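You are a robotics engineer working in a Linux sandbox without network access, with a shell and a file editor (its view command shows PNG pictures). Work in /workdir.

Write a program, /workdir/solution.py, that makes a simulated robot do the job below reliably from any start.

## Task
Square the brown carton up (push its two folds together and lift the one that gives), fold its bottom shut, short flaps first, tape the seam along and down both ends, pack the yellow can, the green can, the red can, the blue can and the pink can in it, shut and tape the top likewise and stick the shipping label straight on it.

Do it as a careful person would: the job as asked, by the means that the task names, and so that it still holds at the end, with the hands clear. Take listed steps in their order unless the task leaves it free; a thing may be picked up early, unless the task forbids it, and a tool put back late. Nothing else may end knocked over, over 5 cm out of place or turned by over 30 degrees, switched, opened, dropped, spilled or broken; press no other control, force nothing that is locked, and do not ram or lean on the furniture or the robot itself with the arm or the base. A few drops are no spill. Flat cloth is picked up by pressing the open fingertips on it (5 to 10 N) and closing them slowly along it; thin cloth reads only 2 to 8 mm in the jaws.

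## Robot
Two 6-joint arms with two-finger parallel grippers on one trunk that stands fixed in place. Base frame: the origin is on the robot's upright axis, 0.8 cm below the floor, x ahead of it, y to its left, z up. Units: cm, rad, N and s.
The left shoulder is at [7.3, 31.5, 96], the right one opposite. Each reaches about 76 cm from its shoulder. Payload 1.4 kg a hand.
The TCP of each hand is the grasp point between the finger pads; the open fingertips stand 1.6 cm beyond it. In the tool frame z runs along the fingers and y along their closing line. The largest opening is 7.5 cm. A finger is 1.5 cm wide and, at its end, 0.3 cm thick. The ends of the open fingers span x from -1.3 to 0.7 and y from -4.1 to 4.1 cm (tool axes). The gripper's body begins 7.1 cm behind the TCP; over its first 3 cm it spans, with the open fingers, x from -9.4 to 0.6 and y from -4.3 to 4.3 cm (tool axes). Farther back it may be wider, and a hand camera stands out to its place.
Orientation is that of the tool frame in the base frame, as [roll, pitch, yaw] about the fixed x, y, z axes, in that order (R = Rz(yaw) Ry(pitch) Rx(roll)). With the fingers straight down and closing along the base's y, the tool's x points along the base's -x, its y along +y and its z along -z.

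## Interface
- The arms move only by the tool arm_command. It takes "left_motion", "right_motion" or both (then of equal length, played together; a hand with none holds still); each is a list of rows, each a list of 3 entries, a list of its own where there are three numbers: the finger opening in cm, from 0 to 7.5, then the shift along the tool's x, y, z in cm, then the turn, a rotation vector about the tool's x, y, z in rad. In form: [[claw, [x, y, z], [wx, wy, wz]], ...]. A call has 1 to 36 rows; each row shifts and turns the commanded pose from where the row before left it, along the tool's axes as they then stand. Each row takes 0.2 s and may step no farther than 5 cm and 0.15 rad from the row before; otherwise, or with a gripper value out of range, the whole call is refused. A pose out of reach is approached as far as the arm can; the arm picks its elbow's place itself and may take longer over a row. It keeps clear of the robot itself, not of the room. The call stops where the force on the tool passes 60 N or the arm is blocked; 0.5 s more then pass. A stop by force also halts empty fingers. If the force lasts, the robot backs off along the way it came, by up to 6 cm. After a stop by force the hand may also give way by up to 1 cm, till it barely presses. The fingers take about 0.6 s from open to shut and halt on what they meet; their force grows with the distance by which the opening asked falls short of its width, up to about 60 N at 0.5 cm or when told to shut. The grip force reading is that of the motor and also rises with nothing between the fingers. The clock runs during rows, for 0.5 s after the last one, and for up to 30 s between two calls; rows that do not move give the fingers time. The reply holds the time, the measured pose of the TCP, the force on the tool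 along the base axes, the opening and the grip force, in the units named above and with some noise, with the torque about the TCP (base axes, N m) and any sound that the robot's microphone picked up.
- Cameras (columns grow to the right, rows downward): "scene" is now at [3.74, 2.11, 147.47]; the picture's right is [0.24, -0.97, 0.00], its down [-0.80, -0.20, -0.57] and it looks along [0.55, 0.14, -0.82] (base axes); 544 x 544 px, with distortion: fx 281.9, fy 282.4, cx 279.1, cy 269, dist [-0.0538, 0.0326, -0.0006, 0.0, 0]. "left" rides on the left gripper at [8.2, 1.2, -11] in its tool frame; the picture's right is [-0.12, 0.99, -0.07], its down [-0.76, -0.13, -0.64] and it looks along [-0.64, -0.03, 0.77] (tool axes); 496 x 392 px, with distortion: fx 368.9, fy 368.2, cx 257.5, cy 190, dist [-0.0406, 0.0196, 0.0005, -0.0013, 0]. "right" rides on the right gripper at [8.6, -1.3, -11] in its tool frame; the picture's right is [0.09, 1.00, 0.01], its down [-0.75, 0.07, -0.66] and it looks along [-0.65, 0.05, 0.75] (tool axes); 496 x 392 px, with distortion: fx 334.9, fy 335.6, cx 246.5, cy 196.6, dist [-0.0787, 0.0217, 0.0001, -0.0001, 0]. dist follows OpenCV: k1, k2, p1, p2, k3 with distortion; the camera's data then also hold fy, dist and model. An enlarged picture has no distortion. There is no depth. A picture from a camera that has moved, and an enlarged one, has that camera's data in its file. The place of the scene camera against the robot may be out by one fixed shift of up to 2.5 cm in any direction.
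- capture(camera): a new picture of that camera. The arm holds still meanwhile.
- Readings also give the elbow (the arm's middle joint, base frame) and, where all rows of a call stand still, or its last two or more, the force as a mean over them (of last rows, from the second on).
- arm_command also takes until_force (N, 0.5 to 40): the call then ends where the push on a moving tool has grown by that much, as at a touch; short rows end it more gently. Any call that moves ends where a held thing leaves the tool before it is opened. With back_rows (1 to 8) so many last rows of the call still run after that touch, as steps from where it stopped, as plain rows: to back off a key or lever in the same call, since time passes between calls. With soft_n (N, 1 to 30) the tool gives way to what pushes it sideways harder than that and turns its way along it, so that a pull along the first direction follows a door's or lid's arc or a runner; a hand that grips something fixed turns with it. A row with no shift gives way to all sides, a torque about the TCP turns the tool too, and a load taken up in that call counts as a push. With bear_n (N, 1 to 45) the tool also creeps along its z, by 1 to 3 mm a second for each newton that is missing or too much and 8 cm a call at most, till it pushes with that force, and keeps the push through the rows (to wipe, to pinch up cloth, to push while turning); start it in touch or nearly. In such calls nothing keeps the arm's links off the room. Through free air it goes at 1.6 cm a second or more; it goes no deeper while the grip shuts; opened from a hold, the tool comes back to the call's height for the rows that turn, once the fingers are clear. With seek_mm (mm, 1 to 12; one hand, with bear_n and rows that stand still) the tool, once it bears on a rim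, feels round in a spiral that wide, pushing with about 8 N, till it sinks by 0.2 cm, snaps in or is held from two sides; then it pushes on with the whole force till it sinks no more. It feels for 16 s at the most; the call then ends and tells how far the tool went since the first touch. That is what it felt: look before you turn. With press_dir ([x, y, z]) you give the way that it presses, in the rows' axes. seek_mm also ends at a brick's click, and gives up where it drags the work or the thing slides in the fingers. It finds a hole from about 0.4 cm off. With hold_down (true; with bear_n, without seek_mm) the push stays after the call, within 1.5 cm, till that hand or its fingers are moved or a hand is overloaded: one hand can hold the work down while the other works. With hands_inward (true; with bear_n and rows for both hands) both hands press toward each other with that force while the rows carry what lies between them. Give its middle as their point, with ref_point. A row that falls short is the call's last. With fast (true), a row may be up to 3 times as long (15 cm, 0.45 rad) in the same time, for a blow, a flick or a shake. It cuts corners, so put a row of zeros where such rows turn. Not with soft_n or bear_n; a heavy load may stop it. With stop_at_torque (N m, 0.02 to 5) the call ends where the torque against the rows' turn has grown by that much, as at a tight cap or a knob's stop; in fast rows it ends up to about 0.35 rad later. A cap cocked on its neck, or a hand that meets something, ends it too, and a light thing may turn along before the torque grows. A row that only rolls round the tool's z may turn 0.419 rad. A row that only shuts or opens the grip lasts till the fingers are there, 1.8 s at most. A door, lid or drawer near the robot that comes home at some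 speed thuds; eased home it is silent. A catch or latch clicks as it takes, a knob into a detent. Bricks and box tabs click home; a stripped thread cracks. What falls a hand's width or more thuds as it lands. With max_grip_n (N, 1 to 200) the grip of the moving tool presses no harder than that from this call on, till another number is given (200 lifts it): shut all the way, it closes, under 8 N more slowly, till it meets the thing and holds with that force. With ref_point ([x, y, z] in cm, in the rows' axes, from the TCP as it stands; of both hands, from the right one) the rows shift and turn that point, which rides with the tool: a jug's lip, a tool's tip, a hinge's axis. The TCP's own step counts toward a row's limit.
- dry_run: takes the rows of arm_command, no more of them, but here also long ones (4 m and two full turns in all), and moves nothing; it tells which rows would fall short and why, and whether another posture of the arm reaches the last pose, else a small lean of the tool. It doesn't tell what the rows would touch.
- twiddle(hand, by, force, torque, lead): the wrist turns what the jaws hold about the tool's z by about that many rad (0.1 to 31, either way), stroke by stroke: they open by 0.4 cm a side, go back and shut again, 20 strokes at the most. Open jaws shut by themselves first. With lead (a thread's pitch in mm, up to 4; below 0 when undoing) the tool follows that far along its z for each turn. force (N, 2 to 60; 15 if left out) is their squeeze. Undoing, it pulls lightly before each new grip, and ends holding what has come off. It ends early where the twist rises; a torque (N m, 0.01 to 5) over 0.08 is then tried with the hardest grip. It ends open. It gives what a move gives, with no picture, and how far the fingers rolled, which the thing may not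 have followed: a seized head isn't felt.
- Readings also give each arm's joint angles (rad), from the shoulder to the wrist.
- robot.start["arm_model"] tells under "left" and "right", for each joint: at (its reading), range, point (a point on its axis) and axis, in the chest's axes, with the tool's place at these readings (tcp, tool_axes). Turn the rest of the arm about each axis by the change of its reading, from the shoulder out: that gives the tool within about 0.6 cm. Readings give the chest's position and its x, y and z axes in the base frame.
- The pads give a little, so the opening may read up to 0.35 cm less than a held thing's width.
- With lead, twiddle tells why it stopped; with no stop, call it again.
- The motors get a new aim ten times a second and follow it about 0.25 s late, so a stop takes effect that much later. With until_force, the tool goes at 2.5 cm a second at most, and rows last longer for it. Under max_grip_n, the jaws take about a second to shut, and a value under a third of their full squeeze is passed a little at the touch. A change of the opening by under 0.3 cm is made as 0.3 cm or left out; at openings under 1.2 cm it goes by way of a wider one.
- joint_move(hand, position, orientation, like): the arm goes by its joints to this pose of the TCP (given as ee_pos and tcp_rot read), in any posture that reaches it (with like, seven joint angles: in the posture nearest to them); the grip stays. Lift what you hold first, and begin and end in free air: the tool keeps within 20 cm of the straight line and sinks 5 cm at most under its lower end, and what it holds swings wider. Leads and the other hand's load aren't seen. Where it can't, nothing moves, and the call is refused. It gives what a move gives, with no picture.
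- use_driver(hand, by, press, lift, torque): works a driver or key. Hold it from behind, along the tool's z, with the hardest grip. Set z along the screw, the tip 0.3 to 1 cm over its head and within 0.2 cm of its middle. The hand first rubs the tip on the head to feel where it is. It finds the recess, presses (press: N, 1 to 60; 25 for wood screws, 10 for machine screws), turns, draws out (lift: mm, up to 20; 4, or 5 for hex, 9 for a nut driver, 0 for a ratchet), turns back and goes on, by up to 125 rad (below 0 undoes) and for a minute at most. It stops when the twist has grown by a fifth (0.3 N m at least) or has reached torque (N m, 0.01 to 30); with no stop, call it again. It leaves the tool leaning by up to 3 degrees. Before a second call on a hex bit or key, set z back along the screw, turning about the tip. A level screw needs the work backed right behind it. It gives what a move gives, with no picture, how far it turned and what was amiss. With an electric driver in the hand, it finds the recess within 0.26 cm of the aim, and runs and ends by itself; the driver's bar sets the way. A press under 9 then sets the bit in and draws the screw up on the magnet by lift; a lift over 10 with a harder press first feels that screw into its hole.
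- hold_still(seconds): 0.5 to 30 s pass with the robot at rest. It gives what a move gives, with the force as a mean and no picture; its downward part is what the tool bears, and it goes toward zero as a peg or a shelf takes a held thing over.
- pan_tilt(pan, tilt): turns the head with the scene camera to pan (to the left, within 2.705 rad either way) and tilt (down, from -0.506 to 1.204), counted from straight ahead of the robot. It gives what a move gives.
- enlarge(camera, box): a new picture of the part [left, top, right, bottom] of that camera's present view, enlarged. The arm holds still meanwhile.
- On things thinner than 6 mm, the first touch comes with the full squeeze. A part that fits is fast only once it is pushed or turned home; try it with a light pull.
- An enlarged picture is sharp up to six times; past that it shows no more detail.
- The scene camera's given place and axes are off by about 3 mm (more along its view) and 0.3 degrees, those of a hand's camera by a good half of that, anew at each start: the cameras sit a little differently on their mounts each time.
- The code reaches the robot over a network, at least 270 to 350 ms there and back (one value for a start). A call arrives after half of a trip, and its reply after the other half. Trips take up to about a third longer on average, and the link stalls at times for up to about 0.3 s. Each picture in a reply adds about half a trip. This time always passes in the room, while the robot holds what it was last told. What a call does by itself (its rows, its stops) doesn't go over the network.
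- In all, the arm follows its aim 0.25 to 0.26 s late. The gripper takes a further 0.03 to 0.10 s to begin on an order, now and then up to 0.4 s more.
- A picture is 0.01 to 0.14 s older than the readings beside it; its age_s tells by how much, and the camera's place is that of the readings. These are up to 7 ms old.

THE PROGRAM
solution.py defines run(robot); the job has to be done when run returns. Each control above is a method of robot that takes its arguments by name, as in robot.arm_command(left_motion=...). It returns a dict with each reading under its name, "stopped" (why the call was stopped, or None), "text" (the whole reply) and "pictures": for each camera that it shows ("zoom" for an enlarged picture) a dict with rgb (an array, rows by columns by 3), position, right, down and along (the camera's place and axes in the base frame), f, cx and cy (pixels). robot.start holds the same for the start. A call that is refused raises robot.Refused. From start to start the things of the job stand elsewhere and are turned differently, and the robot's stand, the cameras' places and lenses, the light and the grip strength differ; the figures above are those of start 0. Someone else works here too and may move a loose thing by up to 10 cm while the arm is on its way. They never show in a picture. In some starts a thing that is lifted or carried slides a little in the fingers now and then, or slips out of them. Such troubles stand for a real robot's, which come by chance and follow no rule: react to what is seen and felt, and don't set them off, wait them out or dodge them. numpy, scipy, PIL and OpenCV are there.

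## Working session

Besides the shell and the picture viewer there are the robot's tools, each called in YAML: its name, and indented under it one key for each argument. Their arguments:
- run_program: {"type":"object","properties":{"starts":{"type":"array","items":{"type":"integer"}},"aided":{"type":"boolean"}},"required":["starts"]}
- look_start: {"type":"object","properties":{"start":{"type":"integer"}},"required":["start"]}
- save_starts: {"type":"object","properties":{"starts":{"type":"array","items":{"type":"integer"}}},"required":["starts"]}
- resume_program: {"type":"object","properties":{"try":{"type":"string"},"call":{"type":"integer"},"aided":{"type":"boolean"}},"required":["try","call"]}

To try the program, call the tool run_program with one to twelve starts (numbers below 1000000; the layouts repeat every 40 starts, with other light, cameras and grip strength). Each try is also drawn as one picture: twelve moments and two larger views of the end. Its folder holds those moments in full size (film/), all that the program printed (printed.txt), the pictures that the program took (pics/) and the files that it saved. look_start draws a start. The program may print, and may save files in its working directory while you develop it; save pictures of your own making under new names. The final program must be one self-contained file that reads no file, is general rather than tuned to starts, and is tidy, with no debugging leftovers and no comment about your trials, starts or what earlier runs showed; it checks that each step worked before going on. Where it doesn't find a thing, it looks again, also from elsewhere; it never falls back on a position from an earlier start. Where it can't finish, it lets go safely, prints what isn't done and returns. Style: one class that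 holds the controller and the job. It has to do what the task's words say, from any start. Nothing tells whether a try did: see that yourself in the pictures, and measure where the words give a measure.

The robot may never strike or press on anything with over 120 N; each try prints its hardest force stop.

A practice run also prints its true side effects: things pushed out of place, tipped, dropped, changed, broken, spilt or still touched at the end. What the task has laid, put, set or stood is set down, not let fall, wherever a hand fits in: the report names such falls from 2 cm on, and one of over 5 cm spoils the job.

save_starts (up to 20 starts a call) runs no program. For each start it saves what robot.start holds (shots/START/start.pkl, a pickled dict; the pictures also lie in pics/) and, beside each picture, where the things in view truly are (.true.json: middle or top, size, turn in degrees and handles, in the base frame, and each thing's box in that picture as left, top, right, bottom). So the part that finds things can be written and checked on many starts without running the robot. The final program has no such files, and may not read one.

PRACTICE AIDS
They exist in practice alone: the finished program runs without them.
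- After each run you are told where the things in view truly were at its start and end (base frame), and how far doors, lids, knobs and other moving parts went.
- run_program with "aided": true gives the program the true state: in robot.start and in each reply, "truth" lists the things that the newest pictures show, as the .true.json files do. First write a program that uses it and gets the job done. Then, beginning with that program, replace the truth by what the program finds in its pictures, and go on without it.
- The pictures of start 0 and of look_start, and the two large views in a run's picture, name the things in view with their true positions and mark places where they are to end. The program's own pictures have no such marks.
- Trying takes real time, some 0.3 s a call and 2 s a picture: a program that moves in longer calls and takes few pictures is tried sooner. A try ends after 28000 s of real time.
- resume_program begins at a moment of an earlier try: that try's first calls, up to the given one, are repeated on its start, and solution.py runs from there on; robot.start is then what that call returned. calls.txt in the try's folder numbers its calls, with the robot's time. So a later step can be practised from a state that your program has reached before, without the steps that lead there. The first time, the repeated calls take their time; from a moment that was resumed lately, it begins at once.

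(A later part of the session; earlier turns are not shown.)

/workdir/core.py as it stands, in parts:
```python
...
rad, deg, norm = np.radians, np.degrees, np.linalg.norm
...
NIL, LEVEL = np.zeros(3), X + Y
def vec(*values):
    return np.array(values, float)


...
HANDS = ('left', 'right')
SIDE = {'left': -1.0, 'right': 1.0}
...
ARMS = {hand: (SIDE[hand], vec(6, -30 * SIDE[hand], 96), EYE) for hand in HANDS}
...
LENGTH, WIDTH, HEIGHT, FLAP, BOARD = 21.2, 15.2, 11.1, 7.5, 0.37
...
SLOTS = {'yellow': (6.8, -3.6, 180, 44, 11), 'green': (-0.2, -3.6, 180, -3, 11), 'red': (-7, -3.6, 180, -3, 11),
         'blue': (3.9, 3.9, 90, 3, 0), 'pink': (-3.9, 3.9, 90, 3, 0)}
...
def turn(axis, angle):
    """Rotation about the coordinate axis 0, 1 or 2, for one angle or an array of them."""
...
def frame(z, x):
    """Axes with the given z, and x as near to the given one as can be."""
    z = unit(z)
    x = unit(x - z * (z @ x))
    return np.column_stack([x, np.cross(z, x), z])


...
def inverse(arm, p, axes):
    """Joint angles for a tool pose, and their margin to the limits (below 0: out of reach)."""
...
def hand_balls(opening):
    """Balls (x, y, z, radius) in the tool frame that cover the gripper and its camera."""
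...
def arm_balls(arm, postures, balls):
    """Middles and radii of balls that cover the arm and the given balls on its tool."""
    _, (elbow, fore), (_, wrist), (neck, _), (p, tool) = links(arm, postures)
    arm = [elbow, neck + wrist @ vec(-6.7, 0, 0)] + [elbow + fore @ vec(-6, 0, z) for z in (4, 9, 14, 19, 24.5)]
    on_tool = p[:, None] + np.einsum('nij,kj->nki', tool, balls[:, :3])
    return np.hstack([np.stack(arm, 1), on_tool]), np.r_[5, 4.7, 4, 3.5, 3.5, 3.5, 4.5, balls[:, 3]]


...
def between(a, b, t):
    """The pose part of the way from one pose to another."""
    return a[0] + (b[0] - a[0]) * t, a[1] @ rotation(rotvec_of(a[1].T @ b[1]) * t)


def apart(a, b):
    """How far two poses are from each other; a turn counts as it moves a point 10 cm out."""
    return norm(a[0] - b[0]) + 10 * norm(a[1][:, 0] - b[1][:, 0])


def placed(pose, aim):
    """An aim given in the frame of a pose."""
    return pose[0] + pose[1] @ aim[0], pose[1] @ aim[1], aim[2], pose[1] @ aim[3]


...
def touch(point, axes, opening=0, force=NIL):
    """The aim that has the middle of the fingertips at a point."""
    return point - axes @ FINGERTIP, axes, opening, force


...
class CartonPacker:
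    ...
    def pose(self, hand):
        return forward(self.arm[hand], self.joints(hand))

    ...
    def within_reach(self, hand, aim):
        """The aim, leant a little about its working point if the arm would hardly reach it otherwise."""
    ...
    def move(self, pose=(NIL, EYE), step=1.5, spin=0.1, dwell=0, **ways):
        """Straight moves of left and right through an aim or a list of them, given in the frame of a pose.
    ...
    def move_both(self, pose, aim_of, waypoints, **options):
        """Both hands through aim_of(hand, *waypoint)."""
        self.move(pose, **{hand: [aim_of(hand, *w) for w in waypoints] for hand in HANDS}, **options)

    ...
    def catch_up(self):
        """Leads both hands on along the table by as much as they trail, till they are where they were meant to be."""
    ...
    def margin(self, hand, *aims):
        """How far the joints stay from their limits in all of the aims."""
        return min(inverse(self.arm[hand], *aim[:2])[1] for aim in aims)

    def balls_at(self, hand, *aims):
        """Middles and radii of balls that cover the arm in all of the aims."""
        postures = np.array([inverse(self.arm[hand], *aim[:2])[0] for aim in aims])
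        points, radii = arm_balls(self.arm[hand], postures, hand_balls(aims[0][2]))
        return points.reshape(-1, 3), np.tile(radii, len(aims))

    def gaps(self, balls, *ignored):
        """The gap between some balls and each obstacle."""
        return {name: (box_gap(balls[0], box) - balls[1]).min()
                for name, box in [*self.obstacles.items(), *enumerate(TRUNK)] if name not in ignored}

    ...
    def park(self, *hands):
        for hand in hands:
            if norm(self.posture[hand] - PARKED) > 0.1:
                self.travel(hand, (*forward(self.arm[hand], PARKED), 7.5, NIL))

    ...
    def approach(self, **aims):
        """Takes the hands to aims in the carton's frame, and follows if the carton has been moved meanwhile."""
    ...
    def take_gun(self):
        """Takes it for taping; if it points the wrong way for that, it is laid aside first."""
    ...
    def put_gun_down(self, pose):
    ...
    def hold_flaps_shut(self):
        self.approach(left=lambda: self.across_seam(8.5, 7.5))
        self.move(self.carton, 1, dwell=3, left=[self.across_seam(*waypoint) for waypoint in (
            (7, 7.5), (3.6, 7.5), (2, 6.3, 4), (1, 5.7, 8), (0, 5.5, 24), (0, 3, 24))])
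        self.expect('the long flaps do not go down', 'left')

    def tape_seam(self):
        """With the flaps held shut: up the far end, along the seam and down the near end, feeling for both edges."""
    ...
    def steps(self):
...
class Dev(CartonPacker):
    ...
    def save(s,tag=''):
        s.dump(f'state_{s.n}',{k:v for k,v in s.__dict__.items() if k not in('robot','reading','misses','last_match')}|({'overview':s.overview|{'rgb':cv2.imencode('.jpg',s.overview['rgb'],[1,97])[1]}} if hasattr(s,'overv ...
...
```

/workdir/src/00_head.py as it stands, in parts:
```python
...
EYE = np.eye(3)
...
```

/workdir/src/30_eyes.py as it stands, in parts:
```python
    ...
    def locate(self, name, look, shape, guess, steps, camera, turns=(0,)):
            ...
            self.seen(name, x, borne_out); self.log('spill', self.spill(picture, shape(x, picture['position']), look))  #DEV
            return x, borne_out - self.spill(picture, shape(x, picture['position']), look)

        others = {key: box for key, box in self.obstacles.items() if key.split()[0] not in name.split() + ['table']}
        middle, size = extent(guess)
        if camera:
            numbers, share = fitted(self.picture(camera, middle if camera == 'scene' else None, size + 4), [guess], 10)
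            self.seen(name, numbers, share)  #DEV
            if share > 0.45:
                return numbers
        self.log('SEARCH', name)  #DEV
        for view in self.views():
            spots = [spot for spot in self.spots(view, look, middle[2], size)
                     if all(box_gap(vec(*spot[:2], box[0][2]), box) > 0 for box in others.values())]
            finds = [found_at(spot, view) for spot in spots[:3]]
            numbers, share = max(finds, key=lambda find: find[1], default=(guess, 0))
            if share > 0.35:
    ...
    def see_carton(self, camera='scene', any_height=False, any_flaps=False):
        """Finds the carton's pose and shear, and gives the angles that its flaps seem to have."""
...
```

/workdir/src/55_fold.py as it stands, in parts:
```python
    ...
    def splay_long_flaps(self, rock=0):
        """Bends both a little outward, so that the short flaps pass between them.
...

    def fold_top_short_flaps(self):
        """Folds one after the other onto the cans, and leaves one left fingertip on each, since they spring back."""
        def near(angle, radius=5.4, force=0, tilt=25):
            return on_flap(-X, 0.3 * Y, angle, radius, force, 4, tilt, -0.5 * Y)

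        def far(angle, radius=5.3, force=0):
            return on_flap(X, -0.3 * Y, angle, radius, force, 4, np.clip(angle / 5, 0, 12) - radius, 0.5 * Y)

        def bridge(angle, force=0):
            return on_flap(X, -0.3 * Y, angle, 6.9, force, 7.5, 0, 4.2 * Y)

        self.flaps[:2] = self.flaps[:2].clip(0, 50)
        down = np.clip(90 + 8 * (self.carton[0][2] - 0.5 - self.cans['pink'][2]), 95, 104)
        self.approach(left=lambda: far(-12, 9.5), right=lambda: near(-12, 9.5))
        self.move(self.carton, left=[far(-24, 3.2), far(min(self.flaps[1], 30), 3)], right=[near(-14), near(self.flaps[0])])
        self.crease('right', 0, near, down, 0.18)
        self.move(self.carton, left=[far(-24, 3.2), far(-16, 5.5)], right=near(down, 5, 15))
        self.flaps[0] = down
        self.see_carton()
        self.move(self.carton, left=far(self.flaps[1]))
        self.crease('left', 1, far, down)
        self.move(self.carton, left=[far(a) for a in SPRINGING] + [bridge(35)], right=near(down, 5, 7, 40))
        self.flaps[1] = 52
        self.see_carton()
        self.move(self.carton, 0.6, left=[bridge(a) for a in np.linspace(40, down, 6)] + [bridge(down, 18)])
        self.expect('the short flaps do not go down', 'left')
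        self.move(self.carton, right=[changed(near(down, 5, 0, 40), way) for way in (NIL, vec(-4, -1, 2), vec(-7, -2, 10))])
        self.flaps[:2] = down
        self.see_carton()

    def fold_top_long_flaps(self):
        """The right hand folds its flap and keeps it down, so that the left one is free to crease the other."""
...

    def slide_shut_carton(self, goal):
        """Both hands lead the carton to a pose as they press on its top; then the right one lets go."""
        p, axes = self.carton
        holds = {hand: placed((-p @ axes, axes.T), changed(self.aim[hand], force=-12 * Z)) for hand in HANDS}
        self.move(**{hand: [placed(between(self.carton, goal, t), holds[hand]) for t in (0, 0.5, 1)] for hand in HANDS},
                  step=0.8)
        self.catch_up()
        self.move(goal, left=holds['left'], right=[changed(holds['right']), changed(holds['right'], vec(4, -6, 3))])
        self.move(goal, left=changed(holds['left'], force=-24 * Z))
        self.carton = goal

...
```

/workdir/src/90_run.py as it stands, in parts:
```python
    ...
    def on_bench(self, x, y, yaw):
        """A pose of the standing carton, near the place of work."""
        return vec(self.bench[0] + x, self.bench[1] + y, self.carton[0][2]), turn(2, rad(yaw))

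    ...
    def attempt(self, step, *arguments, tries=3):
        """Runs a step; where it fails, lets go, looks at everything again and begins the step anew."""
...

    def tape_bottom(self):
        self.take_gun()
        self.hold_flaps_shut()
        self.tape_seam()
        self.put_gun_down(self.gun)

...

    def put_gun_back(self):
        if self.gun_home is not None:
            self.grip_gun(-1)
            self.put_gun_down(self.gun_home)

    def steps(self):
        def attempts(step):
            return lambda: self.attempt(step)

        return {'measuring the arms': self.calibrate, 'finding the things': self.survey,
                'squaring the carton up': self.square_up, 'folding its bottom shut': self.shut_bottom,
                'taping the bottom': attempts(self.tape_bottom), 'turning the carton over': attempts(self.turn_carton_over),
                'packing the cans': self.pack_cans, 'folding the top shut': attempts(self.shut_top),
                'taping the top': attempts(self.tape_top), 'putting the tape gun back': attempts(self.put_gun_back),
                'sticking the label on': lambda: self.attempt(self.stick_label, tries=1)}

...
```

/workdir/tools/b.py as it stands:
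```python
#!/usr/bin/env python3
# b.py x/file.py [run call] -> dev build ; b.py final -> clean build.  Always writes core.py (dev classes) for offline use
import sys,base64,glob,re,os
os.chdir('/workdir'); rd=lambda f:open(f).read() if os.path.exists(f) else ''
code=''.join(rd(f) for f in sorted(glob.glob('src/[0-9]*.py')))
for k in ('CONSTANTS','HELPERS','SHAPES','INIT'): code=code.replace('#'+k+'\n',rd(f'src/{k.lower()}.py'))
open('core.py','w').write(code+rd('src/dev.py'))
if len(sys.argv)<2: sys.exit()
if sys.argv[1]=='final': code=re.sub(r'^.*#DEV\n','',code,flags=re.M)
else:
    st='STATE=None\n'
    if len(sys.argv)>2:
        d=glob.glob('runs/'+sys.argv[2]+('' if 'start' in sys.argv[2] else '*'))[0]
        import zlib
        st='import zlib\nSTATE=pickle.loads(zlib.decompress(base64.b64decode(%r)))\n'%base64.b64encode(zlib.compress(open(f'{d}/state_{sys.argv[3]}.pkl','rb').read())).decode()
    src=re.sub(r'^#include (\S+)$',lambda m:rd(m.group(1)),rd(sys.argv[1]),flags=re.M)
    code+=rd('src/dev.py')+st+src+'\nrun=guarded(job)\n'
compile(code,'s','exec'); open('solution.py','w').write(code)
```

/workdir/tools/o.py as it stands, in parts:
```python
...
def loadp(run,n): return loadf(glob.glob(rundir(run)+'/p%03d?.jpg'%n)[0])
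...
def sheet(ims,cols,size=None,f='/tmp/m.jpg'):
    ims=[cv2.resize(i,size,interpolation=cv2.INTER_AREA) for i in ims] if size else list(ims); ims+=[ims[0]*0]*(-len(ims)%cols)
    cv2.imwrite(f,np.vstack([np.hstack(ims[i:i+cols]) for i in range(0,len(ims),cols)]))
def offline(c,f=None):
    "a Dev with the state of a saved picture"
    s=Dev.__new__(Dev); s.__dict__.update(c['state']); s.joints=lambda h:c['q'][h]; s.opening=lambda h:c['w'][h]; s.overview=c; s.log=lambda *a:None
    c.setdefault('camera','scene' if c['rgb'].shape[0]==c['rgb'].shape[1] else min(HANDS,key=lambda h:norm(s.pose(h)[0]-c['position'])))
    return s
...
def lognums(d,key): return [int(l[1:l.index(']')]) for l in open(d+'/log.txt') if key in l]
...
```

```bash
cd /workdir; cat src/70_label.py; cat > /tmp/a.py <<'E'
import sys; sys.path.insert(0,"/workdir/tools"); from o import *
wall=(WIDTH+BOARD)/2
def clasp(hand,a,k,gap=0,h=7.5,cam=None):
    out=-SIDE[hand]*Y; way=turn(1,-rad(a))@-Z
    return touch(out*(wall+gap)+h*Z, frame(k*way-out, cam), 0)
def ev(h,a,pose,T=74):
    a=placed((vec(41+pose[0],pose[1],T),turn(2,rad(pose[2]))),a); q,m=inverse(ARMS[h],*a[:2]); P,R=arm_balls(ARMS[h],q[None],hand_balls(a[2]))
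    return '%5.2f/%3.0f'%(m,(P[0][:,2]-R).min()-T)
for a,k,cam in ((20,.3,-X+.3*Z),(30,.33,-X+Z),(45,.35,-X+Z),(30,.33,Z)):
  print(a,k,cam)
  for h in HANDS: print(h[0],*[ev(h,clasp(h,a,k,2,cam=cam),p) for p in ((-3,9,-18),(-2,5,0),(0,0,-16),(0,0,-30),(0,0,15),(0,0,30),(0,0,45))])
E
python3 /tmp/a.py
```

```text
    # ------------------------------------------------------------------ the label

    @staticmethod
    def at_label(camera, pitch, opening):
        """The aim (label frame) with one finger over and one under the label's free end."""
        return touch(vec(1.4 - LABEL[0] / 2, 0, -0.15), turn(1, rad(pitch)) @ frame(X, camera * Y), opening)

    def laying_label(self, camera, droop, opening=0):
        """The aim (frame of the label's place) that has the far end of the drooping label on the carton."""
        return touch(5 * X - turn(1, rad(droop)) @ X * 9.5, self.at_label(camera, 22, 0)[1], opening)

    def label_plan(self):
        """The carton's pose, the side of the right hand's camera and its pitch that suit the feeder's place."""
        def worth(plan):
            pose, camera, pitch = plan
            aims = [placed(self.label, changed(self.at_label(camera, pitch, 2.5), way)) for way in (NIL, -4 * X, 10 * Z)]
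            points, radii = self.balls_at('right', *aims)
            carton = pose[0] - HEIGHT / 2 * Z, pose[1], vec(LENGTH, WIDTH, HEIGHT) / 2 + 0.3
            gap = min(*self.gaps((points, radii), 'feeder', 'carton').values(), (box_gap(points, carton) - radii).min())
            margin = self.margin('right', *aims, *[placed(pose, self.laying_label(camera, droop)) for droop in (8, 50)])
            return min(margin, 0.2) + min(gap, 0.7) / 5 - pitch / 200 - apart(pose, self.carton) / 300

        poses = [self.carton] + [self.on_bench(1, y, 22) for y in (3, 6, 9)]
        return max(product(poses, (-1, 1), (30, 38)), key=worth)

    def take_label(self, camera, pitch):
        aim = self.at_label(camera, pitch, 2.5)
        for _ in range(4):
            before = self.label
            self.travel('right', changed(aim, vec(-4, 0, 0.6)), self.label)
            self.see_label()
            if norm(self.label[0] - before[0]) < 1.5:
                self.move(self.label, 0.7, right=aim)
                self.move(self.label, 0.3, right=changed(aim, 0.8 * Z, 0), dwell=2)
                self.move(self.label, 1, right=changed(aim, vec(-1, 0, 14), 0))
                balls = vec((-2, 0, -1.5), (2, -2, -3), (2, 2, -3), (1, -2, -5), (1, 2, -5)) - aim[0]
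                self.held['right'] = {'name': 'label', 'tip': FINGERTIP, 'weight': 0, 'middle': NIL,
                                      'balls': np.c_[balls @ aim[1], [4] * 5]}
                self.picture('right')  #DEV
                if self.label_at(self.label) is None:
                    return
                self.held['right'] = None
        raise RuntimeError('the label could not be taken')

    def stick_label(self):
        """Lays it on a long flap from its far end on, pins it with the left hand, lets go and presses it all over."""
        def dab(x, y, height=0, force=0):
            return touch(vec(x, y, height + 0.3), frame(-0.25 * Y - Z, Y), 3, -force * Z)

        self.park('left')
        self.see_label()
        pose, camera, pitch = self.label_plan()
        self.log('plan', pose[0], deg(yaw_of(pose)), camera, pitch)  #DEV
        lay = partial(self.laying_label, camera)
        self.turn_shut_carton(pose)
        self.take_label(camera, pitch)
        self.approach(right=lambda: changed(lay(36), vec(0, -3, 5)))
        place = (self.carton[0] - 3 * self.carton[1][:, 1], self.carton[1])
        self.move(place, 0.7, right=[lay(droop) for droop in (36, 28, 20, 14, 8)])
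        self.held['right'] = None
        self.travel('left', dab(3, 0, 6), place)
        self.move(place, 1, left=[dab(3, 0), dab(3, 0, 0, 9)], dwell=1)
        self.move(place, 0.5, right=[changed(lay(8, 1.5), way) for way in (0.7 * Z, vec(-5, 0, 1.5))])
        self.nudge('right', vec(0, -3, 4))
        self.park('right')
        self.move(place, left=[dab(3, 0), dab(3, 0, 1.2)])
        for y, x in product((0, -2.5, 2.5), (3.2, 1.6, 0, -1.6, -3.2)):
            self.move(place, left=[dab(x, y, 1.2), dab(x, y), dab(x, y, 0, 12), dab(x, y, 0, 12), dab(x, y), dab(x, y, 1.2)])
        self.nudge('left', 6 * Z)
        self.park('left')
        label = self.label_at(place)
        if label is None or apart(label, place) > 3.5:
            raise RuntimeError('the label does not lie straight on the carton')
20 0.3 [-1.   0.   0.3]
l -0.09/  2  0.24/  4  0.25/  4 -0.48/  2  0.43/  4 -0.15/  4 -0.55/  4
r  0.05/  4  0.37/  4  0.38/  4 -0.15/  4  0.25/  4 -0.48/  2 -1.08/  2
30 0.33 [-1.  0.  1.]
l  0.08/  0  0.25/  1  0.24/  1 -0.38/  1  0.19/  1 -0.36/  1 -0.69/  1
r -0.12/  1  0.36/  1  0.16/  1 -0.36/  1  0.24/  1 -0.38/  1 -0.93/  1
45 0.35 [-1.  0.  1.]
l  0.19/ -1  0.24/  1  0.20/  1 -0.19/  0 -0.05/  1 -0.54/  1 -0.77/  1
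r -0.28/  1  0.19/  1 -0.09/  1 -0.54/  1  0.20/  1 -0.19/  0 -0.82/ -0
30 0.33 [0. 0. 1.]
l  0.16/ -2  0.25/  1  0.25/  1 -0.18/ -1 -0.68/  1 -0.93/  1 -1.05/  1
r -0.93/  1 -0.49/  1 -0.70/  1 -0.93/  1  0.24/  1 -0.18/ -1 -0.69/ -1
```

```bash
cd /workdir; python3 - <<'E'
import sys; sys.path.insert(0,'tools'); from ed import *
f='src/55_fold.py'
t=open(f).read()
i=t.index("    def slide_shut_carton")
t=t[:i].rstrip('\n')+'\n'
t=t.replace('''    def fold_top_short_flaps(self):''','''    def slide_carton(self, goal):
        """Takes the upright carton between both hands, bears some of its weight and leads it to a pose."""
        def clasp(hand, gap=0, force=0, rise=0):
            out = -SIDE[hand] * Y
            return touch(out * ((WIDTH + BOARD) / 2 + gap) + (rise - 4.5) * Z, frame(vec(0.1, 0, -0.3) - out, 0.3 * Z - X),
                         0, force * (0.045 * len(self.packed) * Z - out))

        if apart(self.carton, goal) < 2:
            return
        self.approach(**{hand: lambda hand=hand: clasp(hand, 4, 0, 3) for hand in HANDS})
        self.move_both(self.carton, clasp, [(2,), (0,), (0, 12)], step=0.8)
        self.move(step=1, **{hand: [placed(between(self.carton, goal, t), clasp(hand, 0, 12)) for t in (0.5, 1)]
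                             for hand in HANDS})
        self.catch_up()
        self.move_both(goal, clasp, [(0, 12), (0,), (2,), (4, 0, 3)])
        self.carton = goal
        self.see_carton()
        if apart(self.carton, goal) > 3:
            raise RuntimeError('the carton does not follow the hands')

    def fold_top_short_flaps(self):''')
open(f,'w').write(t)
sub('src/70_label.py','turn_shut_carton','slide_carton','''        self.slide_carton(pose)
''','''        self.slide_carton(pose)
        self.park('left')
''')
f='src/90_run.py'
t=open(f).read()
i=t.index("    def tape_bottom"); j=t.index("    def put_gun_back")
t=t[:i]+'''    def tape(self):
        self.take_gun()
        self.hold_flaps_shut()
        self.tape_seam()
        self.put_gun_down(self.gun)

    def pack_cans(self):
        self.attempt(self.slide_carton, self.on_bench(-3, 9, -18))
        self.park('right')
        for colour in SLOTS:
            self.attempt(self.pack_can, colour, tries=4)

    def shut_top(self):
        if self.flaps[2:].min() < 30:
            self.slide_carton(self.on_bench(-2, 5, 0))
            self.splay_long_flaps()
            self.save('splayed')  #DEV
            self.fold_top_short_flaps()
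            self.save('shorts')  #DEV
            self.fold_top_long_flaps()
            self.save('longs')  #DEV
        self.slide_carton(self.on_bench(0.5, 0, -16))

'''+t[j:]
t=t.replace('self.tape_bottom','self.tape').replace('self.tape_top','self.tape')
open(f,'w').write(t)
sub('src/30_eyes.py',"if share > 0.45:","if share > (0.45 if camera == 'scene' else 0.22):")
E
grep -n "'right')" src/30_eyes.py | head; sed -n '/def see_gun/,/def find_table_outline/p' src/30_eyes.py; sed -n 41,44p src/00_head.py; grep -h -B3 "would meet the robot's body" runs/08[4-7]*/log.txt | cut -c1-150
```

```text
    def see_gun(self, camera):
        self.gun = p, axes = pose_of(self.locate(
            'tape gun', 'tape', lambda x, eye: gun_shape(pose_of(x)), np.r_[self.gun[0], yaw_of(self.gun)],
            np.diag([1, 1, 0, 0.1]), camera, range(0, 360, 15)))
        self.obstacles |= {part: (p + axes @ middle, axes, half) for part, (middle, half) in GUN_PARTS.items()}

    def see_label(self, camera='scene'):
        self.label = pose_of(self.locate(
            'label on its feeder', 'black', lambda x, eye: label_shape(pose_of(x)),
            np.r_[self.label[0], yaw_of(self.label)], np.diag([1, 1, 0, 0.15]), camera, range(0, 360, 15)))
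        self.obstacles['feeder'] = box_round(label_shape(self.label), self.label[1])

    def label_at(self, pose):
        """The label's pose if it lies flat near the given one, else None."""
        numbers, share = self.match(self.picture(at=pose[0], half=14), lambda x, eye: label_shape(pose_of(x))[1:],
                                    [np.r_[pose[0], yaw_of(pose)]], 0, np.diag([1, 1, 0, 0.15]))
        self.seen('label', numbers, share)  #DEV
        return pose_of(numbers) if share > 0.6 else None

    def find_table_outline(self):
TRUNK = [(vec(0, 0, 81.5), EYE, vec(16.2, 45, 3)), (vec(5, 30, 90), EYE, vec(5, 5, 8)),
         (vec(5, -30, 90), EYE, vec(5, 5, 8)), (vec(-5, 0, 115), EYE, vec(4, 4, 35)),
         (vec(2, 0, 150), EYE, vec(7, 7, 7))]
#CONSTANTS
[137] see TRUE lewa=14 ([42.2, 4.2, 74.5], -89.0, 0) [37.3, 4.2, 82.2]
[137]    carton [42.23  4.29 74.3 ] -89 13.7 [0. 0. 0. 0.]
[137] CHECKPOINT opened t 263.0
[139] TEXT right hand out of reach, approached as far as the arm can: row 25 (row 25: the arm would meet the robot's body; short by 2.7 cm and 0.07 ra
--
[120] see TRUE lewa=8 ([41.4, 4.1, 73.3], -83.0, 0) [36.5, 3.4, 81.0]
[120]    carton [41.39  4.   73.1 ] -83 8.4 [0. 0. 0. 0.]
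[120] CHECKPOINT opened t 216.2
[122] TEXT right hand out of reach, approached as far as the arm can: row 25 (row 25: the arm would meet the robot's body; short by 0.6 cm and 0.0 rad
--
[509] CHECKPOINT splayed t 1062.5
[512] see carton [ 34.5   4.3  86.5  -2.   92.  102.    0.    4.   -3. ] 0.63 T bt-1 ft-2 lt25 lw87 rt61
[515] see carton [ 34.5   4.6  86.5  -2.   92.  108.    0.   -1.    0. ] 0.81 T bt-1 ft-2 lt25 lw87 rt61
[517] TEXT right hand out of reach, approached as far as the arm can: row 27 (row 27: the arm would meet the robot's body; short by 1.3 cm and 0.052 r
--
[543] CHECKPOINT splayed t 1135.6
[546] see carton [ 34.2   4.9  86.5  -1.   91.  102.    0.   -3.    2. ] 0.62 T bt-1 ft-2 lt25 lw87 rt61
[549] see carton [ 34.3   4.9  86.5  -2.   91.  106.    2.   -2.    2. ] 0.81 T bt-1 ft-2 lt25 lw87 rt61
[551] TEXT right hand out of reach, approached as far as the arm can: row 27 (row 27: the arm would meet the robot's body; short by 1.1 cm and 0.035 r
```

```bash
cd /workdir; python3 - <<'E'
import sys; sys.path.insert(0,'tools'); from ed import *
sub('src/30_eyes.py',"(0.45 if camera == 'scene' else 0.22)","(0.22 if look in SLOTS else 0.45)")
sub('src/00_head.py',"(vec(0, 0, 81.5), EYE, vec(16.2, 45, 3))","(vec(0, 0, 83.2), EYE, vec(16.7, 45, 4.7))")
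E
cat > x/t2.py <<'E'
def job(s):
    s.fold_top_long_flaps(); s.save('longs')
    for f in list(s.steps().values())[7:]: f()
E
python3 tools/b.py x/t2.py 089_start97 442; cat tools/fakeall.sh
```

```text
#!/bin/bash
cd /workdir; echo "$@" | tr ' ' '\n' | xargs -P2 -I{} python3 tools/fake.py 078 {} | grep -v "^The carton" | tr -d "'" | sed 's/stick_label//; s/RuntimeError://; s/FAILED//'
```

resume_program:
  try: "089_start97"
  call: 442
  aided: true

```text
start 97: the program ran to its end; ended at 1177 s after 113 calls; force stops 0; side effects: none; picture: runs/093_start97/film.png
truly, at the start (base frame, cm): brown carton middle [41.4, 14.9, 73.7], turned -66.0 degrees; yellow can middle [30.0, 31.1, 78.3], turned 98.0 degrees; brown carton inside top [36.8, 13.0, 81.4], turned -66.0 degrees; green can middle [62.9, 29.4, 78.3], turned 171.0 degrees; red can middle [47.0, 51.2, 78.3], turned 102.0 degrees; blue can middle [37.6, 34.3, 78.3], turned -157.0 degrees; pink can middle [64.2, 17.7, 78.3], turned -7.0 degrees; shipping label middle [65.8, -20.0, 81.1], turned -125.0 degrees; brown carton back bottom flap middle [38.8, -2.5, 74.6], turned to 0.0 degrees (shut 90.0, open 0.0); brown carton front bottom flap middle [32.8, 11.2, 73.7], turned to 0.0 degrees (shut 90.0, open 0.0); brown carton left bottom flap middle [31.9, 14.1, 74.4], turned to 0.0 degrees (shut 90.0, open 0.0); brown carton back wall middle [47.4, 1.2, 74.6], turned to 178.0 degrees (shut 90.0, open 0.0); brown carton left wall middle [40.2, 17.7, 74.4], turned to 2.0 degrees (shut 90.0, open 0.0); brown carton left top flap middle [48.4, 21.3, 74.4], turned to 0.0 degrees (shut 90.0, open 0.0); brown carton front top flap middle [50.0, 18.7, 73.7], turned to 0.0 degrees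 (shut 90.0, open 0.0); brown carton back top flap middle [56.0, 5.0, 74.6], turned to 0.0 degrees (shut 90.0, open 0.0)
truly, at the end (base frame, cm): brown carton middle [45.2, -0.5, 79.3], turned -160.0 degrees; yellow can middle [48.5, 5.5, 79.0], turned 34.0 degrees; brown carton inside top [42.6, 6.7, 74.3], turned -160.0 degrees; green can middle [42.7, 3.4, 78.6], turned -133.0 degrees; red can middle [36.3, 0.9, 79.0], turned -19.0 degrees; blue can middle [44.0, 11.2, 79.0], turned 73.0 degrees; pink can middle [36.6, 8.6, 79.0], turned -67.0 degrees; shipping label middle [43.1, 3.8, 85.1], turned -68.0 degrees; red tape gun middle [42.0, -35.0, 76.5], turned -85.0 degrees
truly, parts that move: brown carton back bottom flap turns from 90 (shut) to 0 (open) degrees: 0 at the start, -13.6 to 90.5 on the way, 90 at the end; brown carton front bottom flap turns from 90 (shut) to 0 (open) degrees: 0 at the start, -12 to 90.5 on the way, 90 at the end; brown carton left bottom flap turns from 90 (shut) to 0 (open) degrees: 0 at the start, -0.2 to 163 on the way, 89.7 at the end; brown carton back wall turns from 90 (shut) to 0 (open) degrees: 178 at the start, 45 to 178 on the way, 92.6 at the end; brown carton left wall turns from 90 (shut) to 0 (open) degrees: 2 at the start, 2 to 135 on the way, 87.4 at the end; brown carton left top flap turns from 90 (shut) to 0 (open) degrees: 0 at the start, -0.8 to 94.9 on the way, 89.9 at the end; brown carton front top flap turns from 90 (shut) to 0 (open) degrees: 0 at the start, -13.6 to 90.4 on the way, 90.2 at the end; brown carton back top flap turns from 90 (shut) to 0 (open) degrees: 0 at the start, -12.8 to 90.3 on the way, 90.2 at the end
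```

```bash
cd /workdir; cat runs/093_start97/printed.txt | head; grep -v -E "spill|crease|roll \[" runs/093_start97/log.txt | cut -c1-150
```

```text
[450] expect a long flap does not fold [ 0.5 -0.3 -0.5]
[454] see carton [38.5  5.4 85.   0.  95.  90.  90.  90.  -3. ] 0.94 T bt-2 ft90 lt90 lw87 rt90
[460] expect a long flap does not fold [-0.2 -0.3  0.2]
[462] see carton [38.5  5.5 85.   0.  95.  90.  90.  90.  46. ] 0.96 T bt48 ft90 lt90 lw87 rt90
[462] CHECKPOINT longs t 916.5
[462] CHECKPOINT shut_top  t 916.5
[465] see carton [38.5  5.5 85.   0.  95.  90.  90.  90.  45. ] 0.96 T bt48 ft53 lt89 rt89
[467] short [ 0.4  0.  -0. ] [-0.1 -0.  -0. ]
[469] see carton [ 41.8  -0.2  85.  -15.   95.   90.   90.   90.   46. ] 0.97 T bt48 ft53 lt89 rt89
[469] CHECKPOINT tape  t 936.9
[472] see tape gun [ 41.9 -35.8  76.4 -85. ] 0.98 off [-0.3 -0.8 -0.1  0.3]
[477] see carton [ 41.8  -0.1  85.  -15.   94.   90.   90.   90.   47. ] 0.79 T bt48 ft53 lt89 rt89
[478] expect the long flaps do not go down [-0.9  0.3 -0.7]
[479] see carton [ 41.9  -0.1  85.  -14.   94.   90.   90.   90.   90. ] 0.79 T bt90 ft90 lt90 rt90
[494] hold2 TRUE babo=90 bato=90 frto=90 leto=90 rito=90 ([40.2, -7.1, 79.3], 165.0, 90) [42.1, 0.3, 74.3]
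[500] TEXT heard: rip, rip, snap, rip
[501] TEXT heard: snap
[503] cut TRUE babo=90 bato=90 frbo=90 frto=90 leto=90 lewa=87 ([40.2, -7.1, 79.3], 166.0, 90) [42.1, 0.3, 74.3]
[511] see tape gun [ 41.8 -35.8  76.4 -84. ] 0.98 off [-0.2 -0.8 -0.1  0.5]
[511] CHECKPOINT put_gun_back  t 1043.5
[511] CHECKPOINT stick_label  t 1043.5
[513] see label on its feeder [ 65.5 -20.7  81.  -35. ] 0.81 off [-0.3 -0.7 -0.1  0. ]
[513] plan [42.  6. 85.] 22.0 -1 30
[516] see carton [ 41.6  -0.1  85.  -14.   94.   90.   90.   90.   90. ] 0.97 T bt90 ft90 lt90 rt90
[518] short [0.1 0.1 0. ] [ 0.1 -0.2 -0. ]
[519] TEXT the right forearm leant on something, up to 5 N
[520] see carton [42.2  6.1 85.  21.  94.  90.  90.  90.  90. ] 0.97 T bt90 ft90 lt90 rt90
[523] see label on its feeder [ 65.5 -20.6  81.  -35. ] 0.77 off [-0.3 -0.6 -0.1  0. ]
[528] see label [ 67.  -21.6  81.  -35. ] 0.01 off [  2.9  -2.8 -11.2  -1. ]
[530] see carton [42.1  6.1 85.  20.  94.  90.  90.  90.  90. ] 0.46 T bt90 ft90 lt90 lw87 rt90
[555] see label [43.1  3.2 85.  22. ] 0.99 off [-0.  -0.6 -0.1 -0.2]
[555] CHECKPOINT end t 1176.6
```

View /workdir/runs/093_start97/film.png

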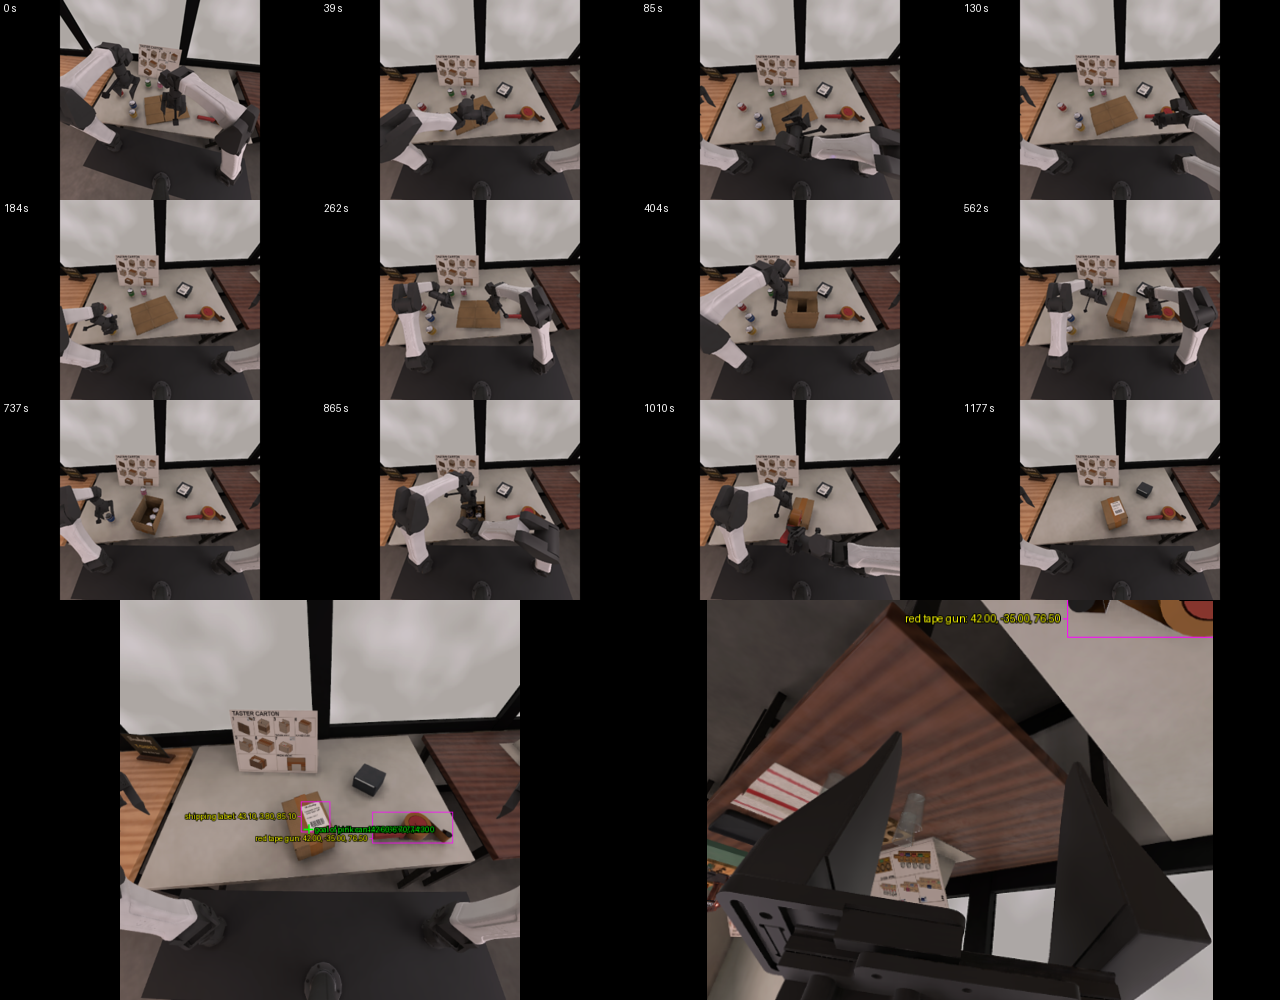

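```bash
cd /workdir; cat > /tmp/a.py <<'E'
import sys; sys.path.insert(0,"/workdir/tools"); from o import *
c=loadp('093_start97',520); s=offline(c)
def clasp(hand, gap=0, force=0, rise=0,k=0.3,f=0.1):
    out = -SIDE[hand] * Y
    return touch(out * ((WIDTH + BOARD) / 2 + gap) + (rise - 4.5) * Z, frame(vec(f, 0, -k) - out, 0.3 * Z - X),0, NIL)
goal=s.on_bench(1,6,22)
for k,f in ((.3,.1),(.4,.1),(.35,.2)):
 for w in ((0,0,0),(2,0,0),(4,0,3)):
    a=s.within_reach('right',placed(goal,clasp('right',*w,k=k,f=f))); B=s.balls_at('right',a); print(k,f,w,round(s.margin('right',placed(goal,clasp('right',*w,k=k,f=f))),2),inverse(s.arm['right'],*a[:2])[0],{k:round(float(v),1) for k,v in s.gaps(B).items() if v<6})
E
python3 /tmp/a.py; grep -h "leant on" runs/08[4-9]*/log.txt | cut -c1-120 | sort | uniq -c | head -20;  grep -h -E "TEXT.*snap" runs/08[4-9]*/log.txt | cut -c1-120 | sed 's/rip, //g' | tr '\n' ';'; grep "roll \[" runs/093_start97/log.txt | tail -7
```

```text
0.3 0.1 (0, 0, 0) 0.23 [0.25 1.37 0.84 1.05 0.29 0.14] {'table': 3.6, 'carton': -5.7, 'feeder': -1.5}
0.3 0.1 (2, 0, 0) 0.11 [0.21 1.47 0.65 1.28 0.3  0.  ] {'table': 3.6, 'carton': -5.5, 'feeder': -2.7}
0.3 0.1 (4, 0, 3) -0.08 [ 0.17  1.41  0.63  1.39  0.32 -0.05] {'carton': -2.7, 'feeder': 0.4}
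0.4 0.1 (0, 0, 0) 0.28 [0.26 1.31 0.9  1.   0.38 0.17] {'table': 4.6, 'carton': -5.6, 'feeder': 0.5}
0.4 0.1 (2, 0, 0) 0.18 [0.22 1.38 0.77 1.17 0.39 0.07] {'table': 4.6, 'carton': -5.4, 'feeder': -0.5}
0.4 0.1 (4, 0, 3) 0.08 [ 0.18  1.38  0.63  1.38  0.39 -0.02] {'carton': -2.6, 'feeder': 2.0}
0.35 0.2 (0, 0, 0) 0.3 [0.25 1.18 1.23 0.58 0.34 0.4 ] {'table': 4.2, 'carton': -5.6, 'feeder': 1.4}
0.35 0.2 (2, 0, 0) 0.3 [0.21 1.22 1.13 0.75 0.33 0.28] {'table': 4.2, 'carton': -5.5, 'feeder': 0.2}
0.35 0.2 (4, 0, 3) 0.3 [0.17 1.21 1.02 0.98 0.33 0.16] {'carton': -2.6, 'feeder': 2.4}
      1 [500] TEXT the right forearm leant on something, up to 5 N
      1 [501] TEXT the right forearm leant on something, up to 4 N
[218] TEXT heard: snap, rip;[233] TEXT heard: snap;[224] TEXT heard: snap;[235] TEXT heard: snap;[225] TEXT heard: snap;[416] TEXT heard: snap, rip;[438] TEXT heard: snap, snap;[273] TEXT heard: snap;[318] TEXT heard: snap;[306] TEXT heard: snap;[248] TEXT heard: snap;[435] TEXT heard: snap, rip;[455] TEXT heard: snap, rip;[456] TEXT heard: snap;[300] TEXT heard: snap;[271] TEXT heard: snap;[274] TEXT heard: snap;[380] TEXT heard: snap;[311] TEXT heard: snap;[278] TEXT heard: snap;[496] roll [-9.5   0.37 43.   -1.   -4.5 ] at [-9.78  0.39  0.64] F [-2. -2. -2.] lean 42 rips 6
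[497] roll [-10.2    0.64  45.    -0.5   -4.  ] at [-10.37   0.29   0.7 ] F [-2. -3. -1.] lean 44 rips 0
[498] roll [-10.7    0.64  45.    -0.5   -4.  ] at [-12.12  -1.6   -2.28] F [-1. -1. -0.] lean 42 rips 0
[499] roll [-12.12  -1.06  54.     4.    -1.  ] at [-11.42  -1.02  -1.36] F [ 0. -2.  2.] lean 54 rips 0
[500] roll [-11.42  -5.56  54.     4.5   -1.5 ] at [-11.43  -0.24  -6.13] F [ 3. -2.  0.] lean 54 rips 3
[501] roll [-11.93  -6.43  28.     5.  ] at [-11.9    1.38  -5.32] F [ 4. -3.  2.] lean 29 rips 0
[502] roll [-14.93   7.    30.  ] at [-14.91   0.44   7.32] F [-0. -0. -0.] lean 30 rips 0
```

```bash
cd /workdir; ls *.png *.jpg /tmp/*leaf* 2>/dev/null | head
```

```text
(no output)
```

```bash
cd /workdir; rm -f /tmp/m.jpg; cat > /tmp/a.py <<'E'
import sys; sys.path.insert(0,"/workdir/tools"); from o import *
ims=[]
for d in sorted(glob.glob('runs/089*')+glob.glob('runs/093*')+glob.glob('runs/085_start55')):
    for n in lognums(d,'cut TRUE'):
        im=loadp(d[5:],n)['rgb'][...,::-1].copy(); im=np.clip(im*1.4,0,255).astype(np.uint8); cv2.putText(im,d[5:]+' %d'%n,(5,30),0,1,(0,255,255),2); ims.append(im)
ims.append(loadp('093_start97',520)['rgb'][...,::-1]); ims.append(loadp('093_start97',555)['rgb'][...,::-1])
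sheet(ims,4,(400,400))
E
python3 /tmp/a.py
```

```text
(no output)
```

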